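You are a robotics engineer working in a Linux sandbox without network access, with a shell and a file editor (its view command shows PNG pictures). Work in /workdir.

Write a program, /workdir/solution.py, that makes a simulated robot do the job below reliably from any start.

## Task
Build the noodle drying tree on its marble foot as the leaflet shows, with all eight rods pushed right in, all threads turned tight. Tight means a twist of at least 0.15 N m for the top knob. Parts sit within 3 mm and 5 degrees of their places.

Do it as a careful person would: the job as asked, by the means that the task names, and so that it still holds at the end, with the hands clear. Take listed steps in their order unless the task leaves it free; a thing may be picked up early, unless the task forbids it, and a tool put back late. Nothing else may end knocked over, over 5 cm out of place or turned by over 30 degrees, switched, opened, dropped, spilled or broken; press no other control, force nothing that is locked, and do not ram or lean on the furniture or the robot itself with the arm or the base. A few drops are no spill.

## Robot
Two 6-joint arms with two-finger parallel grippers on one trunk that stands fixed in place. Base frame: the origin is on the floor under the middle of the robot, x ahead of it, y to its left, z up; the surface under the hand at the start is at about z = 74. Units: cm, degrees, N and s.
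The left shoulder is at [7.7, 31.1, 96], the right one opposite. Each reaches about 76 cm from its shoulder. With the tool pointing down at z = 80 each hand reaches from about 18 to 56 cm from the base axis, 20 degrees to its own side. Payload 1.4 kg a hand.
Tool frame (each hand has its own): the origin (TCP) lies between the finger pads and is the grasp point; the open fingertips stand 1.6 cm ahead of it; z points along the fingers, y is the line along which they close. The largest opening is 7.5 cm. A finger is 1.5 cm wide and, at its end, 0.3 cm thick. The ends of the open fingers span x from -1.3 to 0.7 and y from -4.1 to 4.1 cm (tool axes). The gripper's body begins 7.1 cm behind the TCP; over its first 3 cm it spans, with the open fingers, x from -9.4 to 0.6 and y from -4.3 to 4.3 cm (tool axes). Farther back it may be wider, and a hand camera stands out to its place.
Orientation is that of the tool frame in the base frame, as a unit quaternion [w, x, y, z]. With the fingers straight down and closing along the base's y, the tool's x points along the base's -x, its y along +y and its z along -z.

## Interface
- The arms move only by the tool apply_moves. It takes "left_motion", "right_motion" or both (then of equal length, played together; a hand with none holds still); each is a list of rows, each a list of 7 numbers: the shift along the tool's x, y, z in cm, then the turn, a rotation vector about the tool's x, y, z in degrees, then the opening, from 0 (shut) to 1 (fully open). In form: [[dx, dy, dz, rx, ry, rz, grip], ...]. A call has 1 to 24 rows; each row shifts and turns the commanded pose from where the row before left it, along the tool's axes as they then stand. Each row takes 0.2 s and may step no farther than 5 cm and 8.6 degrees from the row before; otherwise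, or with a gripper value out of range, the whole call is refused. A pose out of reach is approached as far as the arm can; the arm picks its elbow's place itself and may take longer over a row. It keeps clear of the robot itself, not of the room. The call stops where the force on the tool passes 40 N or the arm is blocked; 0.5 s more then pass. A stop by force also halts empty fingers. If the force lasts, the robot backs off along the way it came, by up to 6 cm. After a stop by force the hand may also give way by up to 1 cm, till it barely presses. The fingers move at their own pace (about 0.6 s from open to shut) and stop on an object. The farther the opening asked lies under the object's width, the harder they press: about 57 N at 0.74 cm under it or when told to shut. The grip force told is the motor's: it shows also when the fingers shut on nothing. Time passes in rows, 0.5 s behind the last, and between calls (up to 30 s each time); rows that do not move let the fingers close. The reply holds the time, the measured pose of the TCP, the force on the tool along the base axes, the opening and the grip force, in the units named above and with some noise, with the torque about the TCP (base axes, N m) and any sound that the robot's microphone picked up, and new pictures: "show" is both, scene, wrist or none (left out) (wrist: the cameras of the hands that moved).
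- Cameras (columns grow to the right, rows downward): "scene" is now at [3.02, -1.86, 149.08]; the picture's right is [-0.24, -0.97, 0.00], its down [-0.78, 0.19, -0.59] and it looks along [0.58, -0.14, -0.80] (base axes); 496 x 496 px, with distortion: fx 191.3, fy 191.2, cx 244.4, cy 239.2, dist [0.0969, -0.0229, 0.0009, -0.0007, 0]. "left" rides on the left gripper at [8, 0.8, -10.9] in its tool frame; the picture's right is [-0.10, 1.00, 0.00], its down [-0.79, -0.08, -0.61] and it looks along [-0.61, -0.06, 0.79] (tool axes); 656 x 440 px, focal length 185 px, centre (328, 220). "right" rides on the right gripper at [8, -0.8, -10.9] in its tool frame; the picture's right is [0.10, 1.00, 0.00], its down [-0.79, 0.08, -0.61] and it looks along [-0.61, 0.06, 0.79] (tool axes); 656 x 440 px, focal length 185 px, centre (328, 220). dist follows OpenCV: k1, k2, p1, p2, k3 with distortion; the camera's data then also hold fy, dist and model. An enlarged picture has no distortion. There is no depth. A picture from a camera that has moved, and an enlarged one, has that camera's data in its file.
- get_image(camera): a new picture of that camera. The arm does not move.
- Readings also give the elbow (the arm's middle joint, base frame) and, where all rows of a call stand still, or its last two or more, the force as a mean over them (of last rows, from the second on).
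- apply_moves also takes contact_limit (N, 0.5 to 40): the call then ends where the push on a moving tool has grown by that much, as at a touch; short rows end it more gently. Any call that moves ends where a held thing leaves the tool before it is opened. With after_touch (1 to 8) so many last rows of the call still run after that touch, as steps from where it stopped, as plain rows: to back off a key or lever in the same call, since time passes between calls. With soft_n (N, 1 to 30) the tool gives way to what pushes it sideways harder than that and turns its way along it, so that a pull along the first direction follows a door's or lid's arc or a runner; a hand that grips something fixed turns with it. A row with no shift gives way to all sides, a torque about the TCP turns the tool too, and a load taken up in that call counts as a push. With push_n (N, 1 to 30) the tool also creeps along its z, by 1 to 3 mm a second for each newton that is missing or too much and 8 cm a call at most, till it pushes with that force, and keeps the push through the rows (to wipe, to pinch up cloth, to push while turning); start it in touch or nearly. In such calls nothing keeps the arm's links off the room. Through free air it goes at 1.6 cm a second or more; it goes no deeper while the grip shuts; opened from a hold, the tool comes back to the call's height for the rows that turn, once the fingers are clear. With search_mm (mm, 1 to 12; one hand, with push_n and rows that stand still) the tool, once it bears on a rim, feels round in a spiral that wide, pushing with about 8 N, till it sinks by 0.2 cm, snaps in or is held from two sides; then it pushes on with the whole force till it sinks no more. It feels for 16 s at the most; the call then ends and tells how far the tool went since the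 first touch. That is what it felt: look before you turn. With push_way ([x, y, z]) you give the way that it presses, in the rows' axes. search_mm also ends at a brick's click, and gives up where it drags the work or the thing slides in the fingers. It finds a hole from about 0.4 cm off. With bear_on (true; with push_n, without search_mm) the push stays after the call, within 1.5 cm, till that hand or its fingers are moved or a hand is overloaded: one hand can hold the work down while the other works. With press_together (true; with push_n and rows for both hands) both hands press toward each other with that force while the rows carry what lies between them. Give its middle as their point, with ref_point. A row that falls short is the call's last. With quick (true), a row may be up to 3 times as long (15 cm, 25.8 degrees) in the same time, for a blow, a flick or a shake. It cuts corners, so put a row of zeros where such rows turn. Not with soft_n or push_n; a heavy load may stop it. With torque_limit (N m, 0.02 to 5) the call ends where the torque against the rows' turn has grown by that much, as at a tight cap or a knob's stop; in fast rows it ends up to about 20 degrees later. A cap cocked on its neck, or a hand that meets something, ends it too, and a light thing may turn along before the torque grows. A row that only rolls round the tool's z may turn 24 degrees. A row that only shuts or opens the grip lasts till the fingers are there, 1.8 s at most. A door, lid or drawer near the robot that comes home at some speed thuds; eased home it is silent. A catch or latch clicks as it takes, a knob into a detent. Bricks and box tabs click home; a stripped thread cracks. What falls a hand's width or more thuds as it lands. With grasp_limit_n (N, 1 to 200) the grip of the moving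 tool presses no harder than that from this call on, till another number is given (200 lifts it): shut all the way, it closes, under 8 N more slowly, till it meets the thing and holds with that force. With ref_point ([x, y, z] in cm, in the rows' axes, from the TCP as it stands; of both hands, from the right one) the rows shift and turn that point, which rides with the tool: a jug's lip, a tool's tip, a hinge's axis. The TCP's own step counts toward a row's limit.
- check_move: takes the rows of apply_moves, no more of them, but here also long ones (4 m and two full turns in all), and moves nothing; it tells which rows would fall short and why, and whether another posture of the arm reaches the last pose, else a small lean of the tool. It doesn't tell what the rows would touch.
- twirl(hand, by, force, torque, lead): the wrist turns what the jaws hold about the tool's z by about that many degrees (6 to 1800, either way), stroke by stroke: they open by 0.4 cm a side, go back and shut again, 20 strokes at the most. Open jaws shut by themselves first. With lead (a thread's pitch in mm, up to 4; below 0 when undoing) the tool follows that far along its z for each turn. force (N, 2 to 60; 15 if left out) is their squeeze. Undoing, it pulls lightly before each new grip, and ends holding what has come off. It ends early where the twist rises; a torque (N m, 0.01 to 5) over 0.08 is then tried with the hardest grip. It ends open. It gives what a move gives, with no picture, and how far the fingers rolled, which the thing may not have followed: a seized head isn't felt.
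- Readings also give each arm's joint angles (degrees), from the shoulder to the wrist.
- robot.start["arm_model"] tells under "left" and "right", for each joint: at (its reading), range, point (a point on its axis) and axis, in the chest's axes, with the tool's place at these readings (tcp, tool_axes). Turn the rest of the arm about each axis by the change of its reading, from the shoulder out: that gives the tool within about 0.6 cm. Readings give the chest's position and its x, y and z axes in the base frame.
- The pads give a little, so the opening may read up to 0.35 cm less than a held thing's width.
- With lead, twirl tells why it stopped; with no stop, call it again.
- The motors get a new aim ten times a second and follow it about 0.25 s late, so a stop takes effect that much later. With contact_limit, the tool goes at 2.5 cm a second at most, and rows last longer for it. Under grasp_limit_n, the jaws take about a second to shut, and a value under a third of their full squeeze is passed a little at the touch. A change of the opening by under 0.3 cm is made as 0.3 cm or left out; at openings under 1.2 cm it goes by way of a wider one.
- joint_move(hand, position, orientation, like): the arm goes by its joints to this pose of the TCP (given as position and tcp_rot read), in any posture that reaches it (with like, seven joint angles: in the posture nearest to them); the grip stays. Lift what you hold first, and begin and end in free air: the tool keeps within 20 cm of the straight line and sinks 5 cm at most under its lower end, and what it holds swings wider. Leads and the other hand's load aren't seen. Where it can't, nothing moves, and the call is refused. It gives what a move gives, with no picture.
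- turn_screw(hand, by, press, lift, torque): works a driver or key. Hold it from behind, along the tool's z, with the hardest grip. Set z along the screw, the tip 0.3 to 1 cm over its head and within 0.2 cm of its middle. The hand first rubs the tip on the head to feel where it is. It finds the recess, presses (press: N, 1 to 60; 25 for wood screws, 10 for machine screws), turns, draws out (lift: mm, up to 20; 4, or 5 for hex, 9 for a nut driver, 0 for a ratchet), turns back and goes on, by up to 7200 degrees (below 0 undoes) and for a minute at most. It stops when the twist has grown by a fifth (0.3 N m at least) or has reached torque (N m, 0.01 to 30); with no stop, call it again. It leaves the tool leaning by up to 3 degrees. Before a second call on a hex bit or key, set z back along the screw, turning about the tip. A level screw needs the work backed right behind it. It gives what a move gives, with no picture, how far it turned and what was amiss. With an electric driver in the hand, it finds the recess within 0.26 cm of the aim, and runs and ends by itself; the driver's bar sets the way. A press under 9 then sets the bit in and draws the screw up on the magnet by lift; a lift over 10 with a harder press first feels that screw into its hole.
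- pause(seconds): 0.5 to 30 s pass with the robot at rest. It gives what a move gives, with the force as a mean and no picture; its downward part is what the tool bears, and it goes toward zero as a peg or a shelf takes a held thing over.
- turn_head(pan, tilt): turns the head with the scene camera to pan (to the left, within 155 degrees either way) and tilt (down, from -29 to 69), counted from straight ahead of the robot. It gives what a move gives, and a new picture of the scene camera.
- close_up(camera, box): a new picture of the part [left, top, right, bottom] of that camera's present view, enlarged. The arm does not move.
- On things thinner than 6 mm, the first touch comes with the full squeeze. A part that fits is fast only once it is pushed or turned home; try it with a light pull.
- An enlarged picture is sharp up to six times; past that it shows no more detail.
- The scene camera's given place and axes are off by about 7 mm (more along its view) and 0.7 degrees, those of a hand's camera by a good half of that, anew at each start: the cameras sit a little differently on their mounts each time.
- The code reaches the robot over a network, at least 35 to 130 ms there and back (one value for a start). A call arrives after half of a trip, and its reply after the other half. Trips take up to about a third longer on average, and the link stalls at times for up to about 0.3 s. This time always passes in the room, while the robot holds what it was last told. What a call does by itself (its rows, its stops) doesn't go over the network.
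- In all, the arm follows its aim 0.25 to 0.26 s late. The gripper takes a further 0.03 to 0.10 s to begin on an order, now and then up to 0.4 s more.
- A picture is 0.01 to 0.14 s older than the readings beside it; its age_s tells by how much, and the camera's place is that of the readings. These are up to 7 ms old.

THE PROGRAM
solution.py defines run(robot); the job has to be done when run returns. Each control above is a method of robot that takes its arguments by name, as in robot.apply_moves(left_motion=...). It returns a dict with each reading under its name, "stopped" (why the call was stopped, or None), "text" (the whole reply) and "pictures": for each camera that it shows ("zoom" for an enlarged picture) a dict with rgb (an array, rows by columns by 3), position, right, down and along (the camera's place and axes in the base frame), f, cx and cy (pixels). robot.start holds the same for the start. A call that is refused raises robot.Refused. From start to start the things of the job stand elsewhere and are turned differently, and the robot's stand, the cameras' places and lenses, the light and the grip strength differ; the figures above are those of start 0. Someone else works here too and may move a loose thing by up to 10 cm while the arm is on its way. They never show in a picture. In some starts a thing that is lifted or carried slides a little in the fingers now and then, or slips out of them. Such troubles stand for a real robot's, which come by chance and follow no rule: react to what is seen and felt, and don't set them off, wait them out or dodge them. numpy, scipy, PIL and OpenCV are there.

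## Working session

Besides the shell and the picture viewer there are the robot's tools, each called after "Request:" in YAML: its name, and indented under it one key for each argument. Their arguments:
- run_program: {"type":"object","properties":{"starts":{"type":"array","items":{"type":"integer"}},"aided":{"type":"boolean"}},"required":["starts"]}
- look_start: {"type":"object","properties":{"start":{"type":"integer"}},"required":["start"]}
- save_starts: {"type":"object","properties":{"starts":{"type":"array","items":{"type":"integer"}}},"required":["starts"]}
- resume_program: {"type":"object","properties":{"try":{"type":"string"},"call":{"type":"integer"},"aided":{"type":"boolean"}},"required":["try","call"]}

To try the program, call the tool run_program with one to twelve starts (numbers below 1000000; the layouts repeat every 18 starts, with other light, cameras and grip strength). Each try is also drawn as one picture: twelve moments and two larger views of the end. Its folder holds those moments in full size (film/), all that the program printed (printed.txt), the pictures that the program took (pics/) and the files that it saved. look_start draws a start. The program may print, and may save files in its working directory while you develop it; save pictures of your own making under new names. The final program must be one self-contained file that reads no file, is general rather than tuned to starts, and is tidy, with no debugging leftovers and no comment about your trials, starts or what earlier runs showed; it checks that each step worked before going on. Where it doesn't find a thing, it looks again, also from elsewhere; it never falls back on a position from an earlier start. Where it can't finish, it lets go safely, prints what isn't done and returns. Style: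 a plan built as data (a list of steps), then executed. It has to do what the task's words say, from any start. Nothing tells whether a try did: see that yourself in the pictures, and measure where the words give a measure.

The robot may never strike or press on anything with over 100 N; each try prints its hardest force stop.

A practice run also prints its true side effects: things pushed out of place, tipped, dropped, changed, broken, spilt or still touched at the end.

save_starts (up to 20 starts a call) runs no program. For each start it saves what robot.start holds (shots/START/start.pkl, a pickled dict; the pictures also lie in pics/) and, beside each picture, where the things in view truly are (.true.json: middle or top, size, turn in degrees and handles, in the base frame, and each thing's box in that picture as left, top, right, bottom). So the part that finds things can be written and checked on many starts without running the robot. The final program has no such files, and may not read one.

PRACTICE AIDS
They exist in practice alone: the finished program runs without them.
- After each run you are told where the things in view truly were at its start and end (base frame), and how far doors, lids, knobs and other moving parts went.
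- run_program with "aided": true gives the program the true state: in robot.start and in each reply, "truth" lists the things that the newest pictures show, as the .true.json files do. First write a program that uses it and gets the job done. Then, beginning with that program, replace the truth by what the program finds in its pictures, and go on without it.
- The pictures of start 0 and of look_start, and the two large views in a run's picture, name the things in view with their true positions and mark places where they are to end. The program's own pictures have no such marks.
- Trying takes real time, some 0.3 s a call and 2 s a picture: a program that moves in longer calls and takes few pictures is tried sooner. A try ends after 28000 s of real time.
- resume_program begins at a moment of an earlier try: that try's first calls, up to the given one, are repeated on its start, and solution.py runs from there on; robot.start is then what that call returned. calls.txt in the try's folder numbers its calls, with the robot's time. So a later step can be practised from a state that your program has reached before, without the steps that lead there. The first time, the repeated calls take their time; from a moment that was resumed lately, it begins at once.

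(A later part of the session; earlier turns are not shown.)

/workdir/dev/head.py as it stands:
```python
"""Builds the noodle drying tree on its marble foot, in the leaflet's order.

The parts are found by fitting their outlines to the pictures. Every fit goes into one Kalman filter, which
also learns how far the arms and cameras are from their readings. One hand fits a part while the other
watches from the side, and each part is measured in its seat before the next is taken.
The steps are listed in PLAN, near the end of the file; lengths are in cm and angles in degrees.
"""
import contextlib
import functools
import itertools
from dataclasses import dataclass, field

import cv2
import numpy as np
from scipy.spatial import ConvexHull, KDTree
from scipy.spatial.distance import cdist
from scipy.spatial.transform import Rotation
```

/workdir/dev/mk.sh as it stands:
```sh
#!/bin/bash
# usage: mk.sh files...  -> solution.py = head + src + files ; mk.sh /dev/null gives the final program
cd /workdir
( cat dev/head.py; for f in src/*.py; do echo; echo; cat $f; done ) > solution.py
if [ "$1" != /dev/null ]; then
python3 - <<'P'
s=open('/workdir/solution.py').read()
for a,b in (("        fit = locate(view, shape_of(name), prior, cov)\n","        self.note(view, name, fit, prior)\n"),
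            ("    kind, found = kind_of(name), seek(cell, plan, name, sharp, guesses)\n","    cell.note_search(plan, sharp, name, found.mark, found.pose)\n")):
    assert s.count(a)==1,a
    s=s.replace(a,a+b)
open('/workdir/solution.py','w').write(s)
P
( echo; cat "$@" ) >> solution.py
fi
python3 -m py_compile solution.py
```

```bash
cd /workdir; ls runs/066_start420; cat runs/066_start420/printed.txt | tail -20; f=$(find runs/066_start420 -name dbg.txt); echo $f; wc -l $f; head -120 $f | cut -c1-200
```

```text
calls.txt
ck_559.pkl
ck_590.pkl
ck_621.pkl
ck_652.pkl
ck_683.pkl
dbg.txt
film
film.png
fit_001.jpg
fit_002.jpg
fit_003.jpg
fit_004.jpg
fit_005.jpg
fit_006.jpg
fit_007.jpg
fit_008.jpg
fit_009.jpg
fit_010.jpg
fit_011.jpg
fit_012.jpg
fit_013.jpg
fit_014.jpg
fit_015.jpg
fit_016.jpg
fit_017.jpg
fit_018.jpg
fit_019.jpg
fit_020.jpg
fit_021.jpg
fit_022.jpg
fit_023.jpg
fit_024.jpg
fit_025.jpg
fit_026.jpg
fit_027.jpg
fit_028.jpg
fit_029.jpg
fit_030.jpg
fit_031.jpg
fit_032.jpg
fit_033.jpg
fit_034.jpg
fit_035.jpg
fit_036.jpg
fit_037.jpg
fit_038.jpg
fit_039.jpg
fit_040.jpg
fit_041.jpg
fit_042.jpg
fit_043.jpg
fit_044.jpg
fit_045.jpg
fit_046.jpg
fit_047.jpg
fit_048.jpg
fit_049.jpg
fit_050.jpg
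fit_051.jpg
fit_052.jpg
fit_053.jpg
fit_054.jpg
fit_055.jpg
fit_056.jpg
fit_057.jpg
fit_058.jpg
fit_059.jpg
fit_060.jpg
fit_061.jpg
fit_062.jpg
fit_063.jpg
fit_064.jpg
fit_065.jpg
fit_066.jpg
fit_067.jpg
fit_068.jpg
fit_069.jpg
fit_070.jpg
fit_071.jpg
fit_072.jpg
fit_073.jpg
fit_074.jpg
fit_075.jpg
fit_076.jpg
fit_077.jpg
fit_078.jpg
fit_079.jpg
fit_080.jpg
fit_081.jpg
fit_082.jpg
fit_083.jpg
fit_084.jpg
fit_085.jpg
fit_086.jpg
fit_087.jpg
fit_088.jpg
fit_089.jpg
fit_090.jpg
fit_091.jpg
fit_092.jpg
fit_093.jpg
fit_094.jpg
fit_095.jpg
fit_096.jpg
fit_097.jpg
fit_098.jpg
fit_099.jpg
fit_100.jpg
fit_101.jpg
fit_102.jpg
fit_103.jpg
fit_104.jpg
fit_105.jpg
fit_106.jpg
fit_107.jpg
fit_108.jpg
fit_109.jpg
fit_110.jpg
fit_111.jpg
fit_112.jpg
fit_113.jpg
fit_114.jpg
fit_115.jpg
fit_116.jpg
fit_117.jpg
fit_118.jpg
fit_119.jpg
fit_120.jpg
fit_121.jpg
fit_122.jpg
fit_123.jpg
fit_124.jpg
fit_125.jpg
fit_126.jpg
fit_127.jpg
fit_128.jpg
fit_129.jpg
fit_130.jpg
fit_131.jpg
fit_132.jpg
fit_133.jpg
fit_134.jpg
fit_135.jpg
fit_136.jpg
fit_137.jpg
fit_138.jpg
fit_139.jpg
fit_140.jpg
fit_141.jpg
fit_142.jpg
fit_143.jpg
fit_144.jpg
fit_145.jpg
fit_146.jpg
fit_147.jpg
fit_148.jpg
fit_149.jpg
fit_150.jpg
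fit_151.jpg
fit_152.jpg
fit_153.jpg
fit_154.jpg
fit_155.jpg
fit_156.jpg
fit_157.jpg
fit_158.jpg
fit_159.jpg
fit_160.jpg
fit_161.jpg
fit_162.jpg
fit_163.jpg
fit_164.jpg
fit_165.jpg
fit_166.jpg
fit_167.jpg
fit_168.jpg
fit_169.jpg
fit_170.jpg
fit_171.jpg
fit_172.jpg
fit_173.jpg
fit_174.jpg
fit_175.jpg
fit_176.jpg
fit_177.jpg
fit_178.jpg
fit_179.jpg
fit_180.jpg
fit_181.jpg
fit_182.jpg
fit_183.jpg
fit_184.jpg
fit_185.jpg
fit_186.jpg
fit_187.jpg
fit_188.jpg
fit_189.jpg
log.pkl
pics
printed.txt
shots.pkl
solution.py
Done: push four rods into the red hub
Done: make sure that all eight rods are right in and straight
runs/066_start420/dbg.txt
297 runs/066_start420/dbg.txt
== checkpoint rod [3] call 559
TAKE c559 cpu4 rod 2 left cost 2.95 [-0.96  0.    4.2 ] skew 0 lean 130
  fit1 c563 left  rod 2 sup 0.80 n 187 d [-0.01 -0.06  0.17 -0.13 -0.03 -0.04]
  fit2 c565 left  rod 2 sup 0.76 n 192 d [ 0.02 -0.01  0.06  0.17  0.05 -0.15]
c568 t1031 cpu5 taken left p [35.5  29.23 81.91] F [ 0.4 -0.5 -1.5] gap 0.85 [-0.03  0.   -0.06  0.01  0.04 -0.01]
  fit3 c570 left  red hub sup 0.93 n 115 d [ 0.03  0.27  0.01  0.    0.25 -0.23]
  fit4 c572 right red hub sup 0.87 n 89 d [ 0.05 -0.04 -0.06  0.29  0.14 -0.4 ]
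  fit5 c572 right rod 2 sup 0.90 n 108 d [ 0.03 -0.15  0.02  0.21  0.24  0.16]
  fit6 c576 left  red hub sup 0.89 n 135 d [-0.08 -0.06  0.04 -0.12 -0.08  0.08]
  fit7 c576 left  rod 2 sup 0.00 n 0 d [0. 0. 0. 0. 0. 0.]
  fit8 c577 right red hub sup 0.94 n 61 d [-0.01  0.03  0.    0.15  0.23 -0.03]
  fit9 c577 right rod 2 sup 0.97 n 26 d [ 0.04  0.05 -0.03  0.05  0.05  0.1 ]
c577 t1048 cpu9 lined left p [52.83 -5.8  97.27] F [ 1.1 -1.  -0.1] gap 0.85 [ 0.17 -0.16  2.36  0.17 -0.1   0.21] doubt [0.07 0.08 0.03 0.31 0.3  0.61]
c581 t1054 cpu9  push 0.5 n12 left p [50.79 -4.15 97.69] F [ 0.7 -0.2 -0.1] gap 0.85 [-0.08  0.15 -0.27 -0.2  -0.17 -0.08]
c582 t1055 cpu9  push 1.0 n4 left p [50.61 -3.84 97.64] F [ 0.6 -1.9 -0.6] gap 0.85 [ 0.01  0.12 -0.62 -0.26  0.28  0.08]
c583 t1056 cpu9  push 1.0 n4 left p [50.41 -3.68 97.68] F [ 0.2 -1.3  0.1] gap 0.85 [-0.02  0.14 -0.88 -0.35  0.33  0.08]
c584 t1058 cpu9  push 1.0 n4 left p [50.2  -3.54 97.75] F [ 2.  -2.5  0.5] gap 0.85 [-0.03  0.16 -1.11 -0.85 -0.3  -0.16]
c585 t1059 cpu9  push 2.5 n4 left p [50.1  -3.4  97.76] F [ 1.8 -3.3  0.2] gap 0.85 [-0.01  0.17 -1.28 -1.05 -0.1  -0.31]
  fit10 c589 left  red hub sup 0.89 n 188 d [-0.09 -0.14 -0.    0.09 -0.04  0.36]
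  fit11 c589 left  rod 2 sup 0.85 n 70 d [ 0.17 -0.12 -0.02  1.93  2.17 -0.4 ]
  fit12 c590 right red hub sup 0.85 n 106 d [ 0.03 -0.04 -0.02 -0.11  0.35 -0.23]
  fit13 c590 right rod 2 sup 0.90 n 148 d [-0.01 -0.01  0.07  0.26  0.29  0.12]
c590 t1062 cpu10 CHECK rod 2 left p [48.54 -6.89 98.53] F [-1.4  1.   0. ] gap 2.56 [-0.03  0.02  0.06  2.86  0.45 -0.  ] doubt [0.05 0.05 0.03]
== checkpoint rod [0] call 590
TAKE c590 cpu12 rod 1 left cost 0.49 [-1.21  0.    7.82] skew 0 lean 75
  fit14 c594 left  rod 1 sup 0.76 n 168 d [-0.12 -0.01  0.11 -0.17  0.06  0.04]
  fit15 c596 left  rod 1 sup 0.73 n 168 d [ 0.05 -0.01 -0.03 -0.15  0.01 -0.05]
c599 t1083 cpu13 taken left p [32.86 23.12 82.16] F [ 2.4 -1.   0.1] gap 0.88 [ 0.05 -0.   -0.26  0.16  0.1   0.04]
  fit16 c602 left  red hub sup 0.87 n 151 d [ 0.01  0.07 -0.07 -0.32  0.25 -1.05]
  fit17 c602 left  rod 1 sup 0.88 n 99 d [ 0.04 -0.11 -0.02  0.53 -0.53  1.25]
  fit18 c606 right red hub sup 0.91 n 149 d [-0.07 -0.24  0.07  0.02  0.08  0.17]
  fit19 c606 right rod 1 sup 0.84 n 71 d [-0.07  0.14  0.09 -0.66  0.61 -1.34]
  fit20 c610 left  red hub sup 0.81 n 164 d [-0.04 -0.02  0.06 -0.34  0.17  0.11]
  fit21 c610 left  rod 1 sup 0.78 n 50 d [-0.   -0.03 -0.02  0.05 -0.04  0.11]
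  fit22 c611 right red hub sup 0.91 n 181 d [-0.04  0.1   0.01  0.11  0.01  0.19]
  fit23 c611 right rod 1 sup 0.79 n 54 d [ 0.    0.04  0.06  0.06 -0.1  -0.01]
c611 t1104 cpu16 lined left p [54.82  8.48 97.59] F [-0.8 -0.5 -1.8] gap 0.88 [0.   0.14 2.31 0.31 0.23 0.15] doubt [0.02 0.03 0.01 0.26 0.28 0.25]
c614 t1109 cpu16  push 0.5 n12 left p [53.02  6.48 97.8 ] F [ 0.5  0.9 -0.9] gap 0.88 [-0.1  -0.08 -0.39  0.14  0.41  0.11]
c615 t1111 cpu16  push 1.0 n4 left p [52.65  5.99 97.89] F [ 1.2 -0.3 -0.5] gap 0.88 [-0.11 -0.19 -1.    0.11  0.51 -0.16]
c616 t1112 cpu16  push 2.5 n4 left p [52.31  5.67 98.04] F [2.3 0.9 0.3] gap 0.88 [-0.18 -0.23 -1.47  0.67  0.32 -0.92]
  fit24 c620 left  red hub sup 0.76 n 138 d [ 0.01  0.18  0.03 -0.32  0.12  0.02]
  fit25 c620 left  rod 1 sup 0.91 n 105 d [ 0.07 -0.04  0.04 -1.58  1.46  0.26]
  fit26 c621 right red hub sup 0.90 n 187 d [-0.06 -0.04 -0.01  0.22 -0.07  0.02]
  fit27 c621 right rod 1 sup 0.81 n 118 d [ 0.12  0.1   0.02 -0.35  0.2  -0.75]
c621 t1115 cpu17 CHECK rod 1 left p [51.65  9.03 99.69] F [ 2.6  0.1 -0.1] gap 2.58 [ 0.   -0.06  0.09 -1.88  1.45 -0.03] doubt [0.05 0.05 0.02]
== checkpoint rod [2] call 621
TAKE c621 cpu19 rod 7 left cost 0.91 [-1.21  0.    7.82] skew 0 lean 75
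  fit28 c625 left  rod 7 sup 0.81 n 168 d [-0.06  0.14 -0.05  0.13  0.02 -0.09]
  fit29 c627 left  rod 7 sup 0.81 n 168 d [ 0.02  0.01 -0.02  0.12  0.05 -0.05]
c633 t1139 cpu21 taken left p [52.52 28.3  81.96] F [ 1.2  0.6 -0.1] gap 0.88 [ 0.03 -0.   -0.27  0.12 -0.1   0.02]
  fit30 c636 left  red hub sup 0.86 n 158 d [-0.03  0.16  0.01 -0.01 -0.19  1.12]
  fit31 c636 left  rod 7 sup 0.91 n 104 d [ 0.1   0.01 -0.04 -0.26  0.18 -0.09]
  fit32 c639 right red hub sup 0.76 n 281 d [ 0.05 -0.01  0.04  0.26 -0.06 -0.19]
  fit33 c639 right rod 7 sup 0.75 n 138 d [-0.03  0.12  0.07  0.27 -0.25  0.41]
  fit34 c642 left  red hub sup 0.90 n 170 d [-0.1  -0.15  0.12  0.14 -0.17 -0.44]
  fit35 c642 left  rod 7 sup 0.79 n 48 d [ 0.04 -0.   -0.03 -0.05  0.05 -0.09]
  fit36 c643 right red hub sup 0.89 n 270 d [-0.   -0.05 -0.    0.18  0.01 -0.22]
  fit37 c643 right rod 7 sup 0.86 n 64 d [ 0.   -0.04  0.01 -0.05  0.03  0.05]
c643 t1157 cpu24 lined left p [39.59 -8.03 97.72] F [ 0.6 -1.   0.5] gap 0.88 [ 0.07 -0.11  2.29 -0.16  0.08 -0.09] doubt [0.02 0.02 0.02 0.28 0.28 0.18]
c645 t1162 cpu24  push 0.5 n12 left p [41.32 -6.   97.89] F [ 1.1 -0.7  0.2] gap 0.88 [-0.11  0.   -0.37 -0.22  0.17  0.03]
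c646 t1163 cpu24  push 1.0 n4 left p [41.82 -5.54 98.  ] F [ 0.8 -1.3  0.2] gap 0.88 [-0.12  0.11 -1.05 -0.38  0.24  0.42]
c647 t1165 cpu24  push 2.5 n4 left p [42.11 -5.31 98.08] F [-2.  -2.2  0.5] gap 0.88 [-0.11  0.17 -1.41 -0.73  0.19  0.75]
  fit38 c651 left  red hub sup 0.87 n 142 d [-0.16 -0.1   0.05  0.13 -0.27  0.03]
  fit39 c651 left  rod 7 sup 0.92 n 134 d [ 0.02 -0.06  0.04  1.56 -1.41 -1.51]
  fit40 c652 right red hub sup 0.82 n 255 d [ 0.01  0.06  0.   -0.04  0.1  -0.02]
  fit41 c652 right rod 7 sup 0.79 n 153 d [-0.09 -0.03  0.01  0.47 -0.58  1.02]
c652 t1168 cpu25 CHECK rod 7 left p [38.63 -4.69 99.77] F [ 1.2 -1.6 -1.3] gap 2.58 [-0.02  0.03  0.14  2.51  1.03  0.14] doubt [0.03 0.03 0.03]
== checkpoint rod [1] call 652
TAKE c652 cpu27 rod 8 left cost 1.89 [1.08 0.   8.12] skew 0 lean -60
  fit42 c656 left  rod 8 sup 0.82 n 173 d [ 0.63  0.11 -0.36  0.64  0.09  0.47]
  fit43 c658 left  rod 8 sup 0.79 n 185 d [ 0.02 -0.01  0.14 -0.24  0.16 -0.03]
c661 t1189 cpu29 taken left p [55.85 29.84 81.61] F [-2.5 -0.1 -0.6] gap 0.85 [-0.08 -0.    0.02  0.2   0.09 -0.1 ]
  fit44 c663 left  red hub sup 0.89 n 22 d [ 0.07  0.15 -0.04 -0.23  0.14 -0.16]
  fit45 c663 left  rod 8 sup 0.88 n 116 d [-0.05 -0.04  0.17 -0.23 -0.29 -0.09]
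  fit46 c667 right red hub sup 0.90 n 175 d [-0.06 -0.12 -0.01  0.13 -0.07 -0.18]
  fit47 c667 right rod 8 sup 0.90 n 137 d [-0.12  0.16 -0.01  0.74  0.7   0.33]
  fit48 c671 left  red hub sup 0.80 n 41 d [-0.08 -0.11  0.08 -0.   -0.11 -0.24]
  fit49 c671 left  rod 8 sup 0.86 n 33 d [-0.03  0.    0.01  0.04  0.04  0.  ]
  fit50 c672 right red hub sup 0.89 n 192 d [-0.1  -0.02 -0.06 -0.25  0.06  0.12]
  fit51 c672 right rod 8 sup 0.96 n 68 d [-0.02  0.03 -0.05  0.03  0.06 -0.06]
c672 t1204 cpu32 lined left p [38.92  7.3  98.18] F [ 1.3 -1.2  0.1] gap 0.85 [-0.11  0.03  2.36 -0.16 -0.01  0.13] doubt [0.02 0.02 0.02 0.3  0.28 0.25]
c675 t1210 cpu32  push 0.5 n12 left p [40.85  5.35 98.22] F [-2.   2.9 -1.8] gap 0.85 [ 0.06 -0.01 -0.38  0.03 -0.32  0.01]
c676 t1211 cpu32  push 1.0 n4 left p [41.23  5.07 98.29] F [-1.   1.2 -0.8] gap 0.85 [ 0.08  0.07 -0.85  0.   -0.18 -0.06]
c677 t1212 cpu32  push 1.0 n4 left p [41.37  5.   98.34] F [-1.   1.5  0.6] gap 0.85 [ 0.08  0.11 -1.   -0.1  -0.   -0.24]
c678 t1214 cpu32  push 2.5 n4 left p [41.51  4.85 98.39] F [-2.9  2.   2. ] gap 0.85 [ 0.14  0.11 -1.2  -0.29 -0.04 -0.31]
  fit52 c682 left  red hub sup 0.75 n 116 d [-0.04 -0.05 -0.05  0.15  0.01  0.36]
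  fit53 c682 left  rod 8 sup 0.82 n 156 d [-0.04  0.13 -0.01 -1.69 -1.89  0.23]
  fit54 c683 right red hub sup 0.90 n 165 d [-0.04  0.03  0.   -0.16 -0.06 -0.29]
  fit55 c683 right rod 8 sup 0.88 n 134 d [ 0.05 -0.04  0.09 -0.49 -0.59 -0.26]
c683 t1217 cpu33 CHECK rod 8 left p [ 38.54   5.64 100.9 ] F [ 1.5 -1.7 -0.2] gap 2.56 [ 0.03  0.06  0.06  1.52 -2.35 -0.01] doubt [0.03 0.03 0.03]
>> Done: push four rods into the red hub
== checkpoint review call 683
  fit56 c687 left  foot sup 0.76 n 95 d [ 0.13  0.03  0.03  0.02 -0.1   0.08]
  fit57 c687 left  post sup 0.93 n 158 d [ 0.17 -0.07 -0.04  0.52  0.25  0.63]
  fit58 c688 left  dark hub sup 0.58 n 140 d [ 0.04  0.03  0.   -0.05  0.18 -0.31]
  fit59 c688 left  rod 6 sup 0.70 n 132 d [-0.17 -0.06  0.05  0.11 -2.57 -0.3 ]
  rv left rod 6 0.17 cos 0.27
  fit60 c690 left  foot sup 0.85 n 34 d [-0.12 -0.    0.07 -0.05  0.18 -0.09]
  fit61 c690 left  post sup 0.82 n 189 d [-0.07  0.02  0.01 -0.05 -0.24 -0.8 ]
  fit62 c691 left  dark hub sup 0.78 n 136 d [-0.05 -0.12 -0.13 -0.06  0.04 -0.14]
  fit63 c691 left  rod 5 sup 0.90 n 130 d [ 0.03 -0.11  0.06 -0.14  2.93 -2.45]
  rv left rod 5 -0.00 cos 0.10
  fit64 c693 left  foot sup 0.00 n 0 d [0. 0. 0. 0. 0. 0.]
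  fit65 c693 left  post sup 0.83 n 95 d [ 0.11 -0.24  0.06 -0.12 -0.08  0.37]
  fit66 c694 left  red hub sup 0.74 n 149 d [ 0.08 -0.04  0.03 -0.13  0.08 -0.45]
  fit67 c694 left  rod 1 sup 0.86 n 134 d [ 0.09  0.05  0.07 -2.27  2.06 -0.25]
  rv left rod 1 0.10 cos 0.07
  fit68 c696 left  foot sup 0.93 n 61 d [-0.01  0.02  0.    0.08  0.07  0.03]
  fit69 c696 left  post sup 0.85 n 173 d [ 0.05 -0.01 -0.03  0.08 -0.01 -0.14]
  fit70 c697 left  red hub sup 0.83 n 181 d [-0.05  0.03  0.07 -0.2  -0.09  0.43]
  fit71 c697 left  rod 7 sup 0.87 n 135 d [-0.12 -0.25  0.04  2.58 -2.34  0.33]
  rv left rod 7 0.24 cos 0.03
  fit72 c699 left  foot sup 0.00 n 0 d [0. 0. 0. 0. 0. 0.]
  fit73 c699 left  post sup 0.76 n 99 d [-0.07  0.15  0.02 -0.04 -0.02  0.53]
  fit74 c700 left  dark hub sup 0.88 n 130 d [ 0.14  0.06 -0.01 -0.06  0.1   0.2 ]
  fit75 c700 left  rod 4 sup 0.77 n 129 d [ 0.05  0.03 -0.    2.34  0.1   0.85]
  rv left rod 4 -0.05 cos 0.01
  fit76 c702 left  foot sup 0.86 n 134 d [-0.02 -0.07  0.03  0.05 -0.03 -0.14]
  fit77 c702 left  post sup 0.83 n 238 d [ 0.03 -0.02 -0.01  0.05 -0.01 -0.12]
  fit78 c703 left  dark hub sup 0.77 n 181 d [ 0.02 -0.   -0.   -0.02  0.09  0.02]
```

View /workdir/runs/066_start420/film.png

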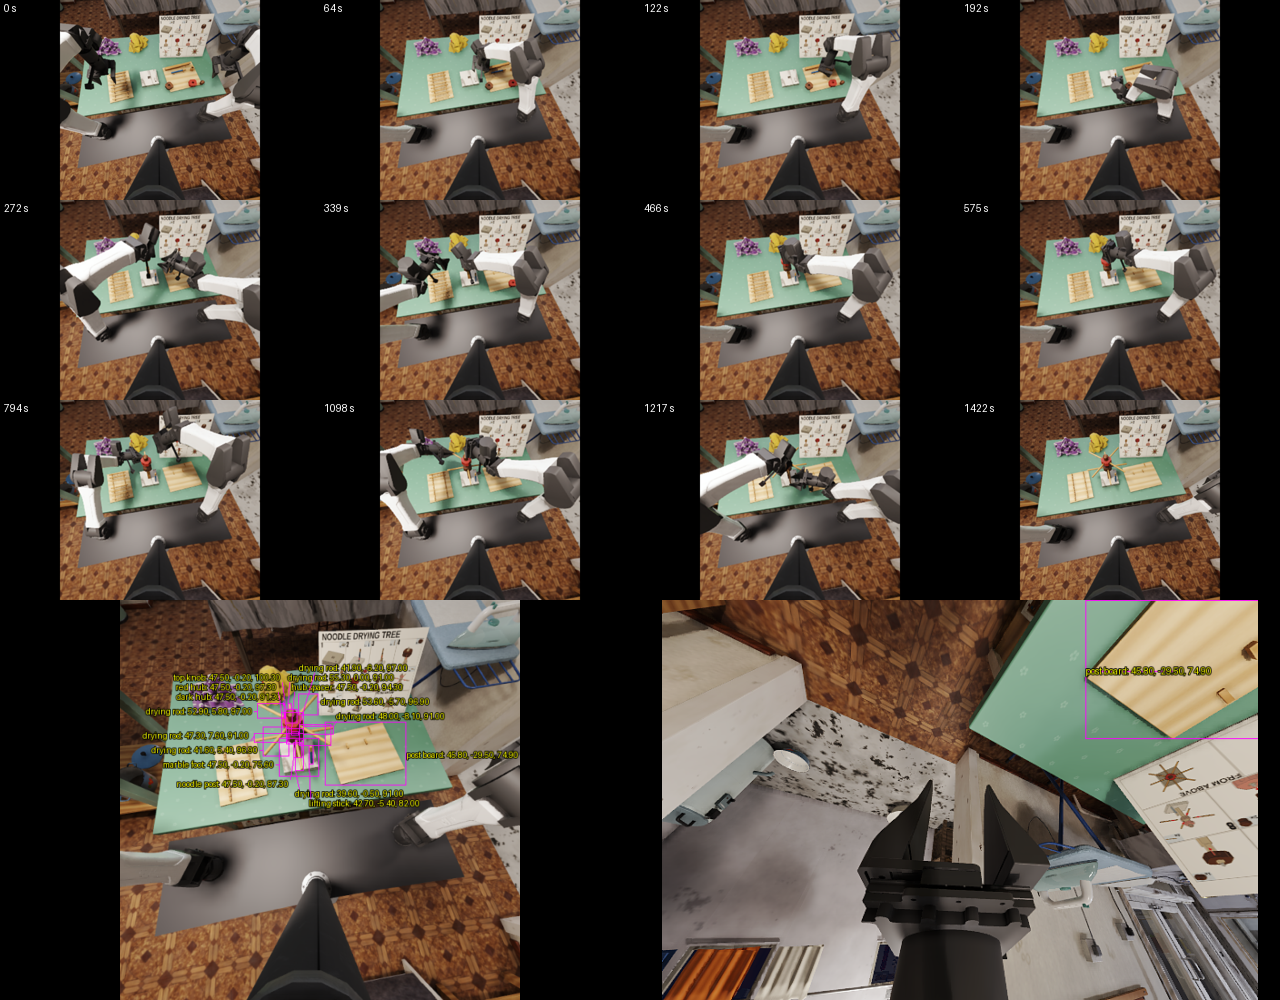

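```bash
cd /workdir; dev/mk.sh /dev/null; cp solution.py dev/final_c.py; md5sum solution.py; wc -l solution.py; awk 'length>120' solution.py | wc -l; grep -nE "open\(|pickle|np\.load|imread|imwrite|note\(|note_search|truth|dbg|debug|TODO|start [0-9]" solution.py | head; grep -n "^import\|^from" solution.py; python3 -m pyflakes solution.py 2>&1 | head; diff <(cat dev/final_b.py) solution.py | head -150
```

```text
9bdd7ef8c0dfd8e46105d1c68523f4df  solution.py
2885 solution.py
0
8:import contextlib
9:import functools
10:import itertools
11:from dataclasses import dataclass, field
13:import cv2
14:import numpy as np
15:from scipy.spatial import ConvexHull, KDTree
16:from scipy.spatial.distance import cdist
17:from scipy.spatial.transform import Rotation
python3.13: No module named pyflakes
1576,1577c1576,1577
<     def in_sight(self, camera, name, share=0.2):
<         """Whether, for all that is known, such a share of a thing shows to a camera."""
---
>     def outlook(self, camera, name):
>         """A camera's whole view, with all that may hide a thing in it."""
1580c1580,1584
<         points = apply(self.belief[name], shape_of(name).filling)
---
>         return view
> 
>     def in_sight(self, camera, name, share=0.2):
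>         """Whether, for all that is known, such a share of a thing shows to a camera."""
>         view, points = self.outlook(camera, name), apply(self.belief[name], shape_of(name).filling)
1582a1587,1590
>     def is_sliver(self, camera, name):
>         """Whether so little of a thing's outline shows that a pattern behind it could pass for it."""
>         return len(self.outlook(camera, name).visible(shape_of(name), self.belief[name])[0]) < 55
> 
1695,1696c1703,1707
< def watch(cell, arm, points, dislike, skip=(), distances=(24, 31), stay=0.3):
<     """Bring a free hand to where its camera sees the points; dislike prices a line of sight."""
---
> def watch(cell, arm, points, dislike, skip=(), distances=(24, 31), stay=0.3, glimpses=()):
>     """Bring a free hand to where its camera sees the points; dislike prices a line of sight.
> 
>     glimpses names things of which at least some part is to show as well.
>     """
1697a1709
>     fillings = [apply(cell.belief[name], shape_of(name).filling) for name in glimpses]
1698a1711,1715
> 
>     def hidden(some, T, eye):
>         all_screens = screens + [(gripper_shape(round(arm.gap, 1)), T, 0.1)]
>         return np.any([shape.hides(place, some, eye, grow + 0.3) for shape, place, grow in all_screens], axis=0).mean()
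> 
1709,1712c1726,1727
<             hidden = np.zeros(len(points), bool)
<             for shape, place, grow in screens + [(gripper_shape(round(arm.gap, 1)), T, 0.1)]:
<                 hidden |= shape.hides(place, points, eye, grow + 0.3)
<             best = min(best, (cost + 3 * hidden.mean(), k, T), key=lambda c: c[0])
---
>             cost += 3 * hidden(points, T, eye) + sum(3 * hidden(some, T, eye) ** 6 for some in fillings)
>             best = min(best, (cost, k, T), key=lambda c: c[0])
2376c2391
<     def bring_helper(self):
---
>     def bring_helper(self, glimpses=()):
2379c2394
<         watch(self.cell, self.helper, mouth, across(axis, sight), skip=[self.name, self.step.base])
---
>         watch(self.cell, self.helper, mouth, across(axis, sight), [self.name, self.step.base], glimpses=glimpses)
2382a2398,2399
>         if camera == self.arm.camera and self.cell.is_sliver(camera, self.name):
>             return set(self.cell.look(camera, self.step.base, points=self.mouth(-0.7, 1.5), margin=self.step.margin))
2386c2403
<             seen |= self.look(camera, least=0.45)
---
>             seen |= self.look(camera, least=0.6)
2390,2391c2407,2408
<         """Bring the part just before the mouth, seen from both hands; tell whether it shows there."""
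<         arm, stroke = self.arm, self.step.stroke
---
>         """Bring the part just before the mouth, seen from both hands; tell whether the two show there."""
>         arm, stroke, both = self.arm, self.step.stroke, {self.name, self.step.base}
2395c2412
<         if seen == {self.name, self.step.base}:
---
>         if seen == both:
2397c2414
<         self.bring_helper()
---
>         self.bring_helper(() if self.name in seen else both)
2405c2422
<         return any([self.name in self.look(camera, close=True) for camera in (arm.camera, self.helper.camera)])
---
>         return (self.look(arm.camera, close=True) | self.look(self.helper.camera, close=True)) == both
```

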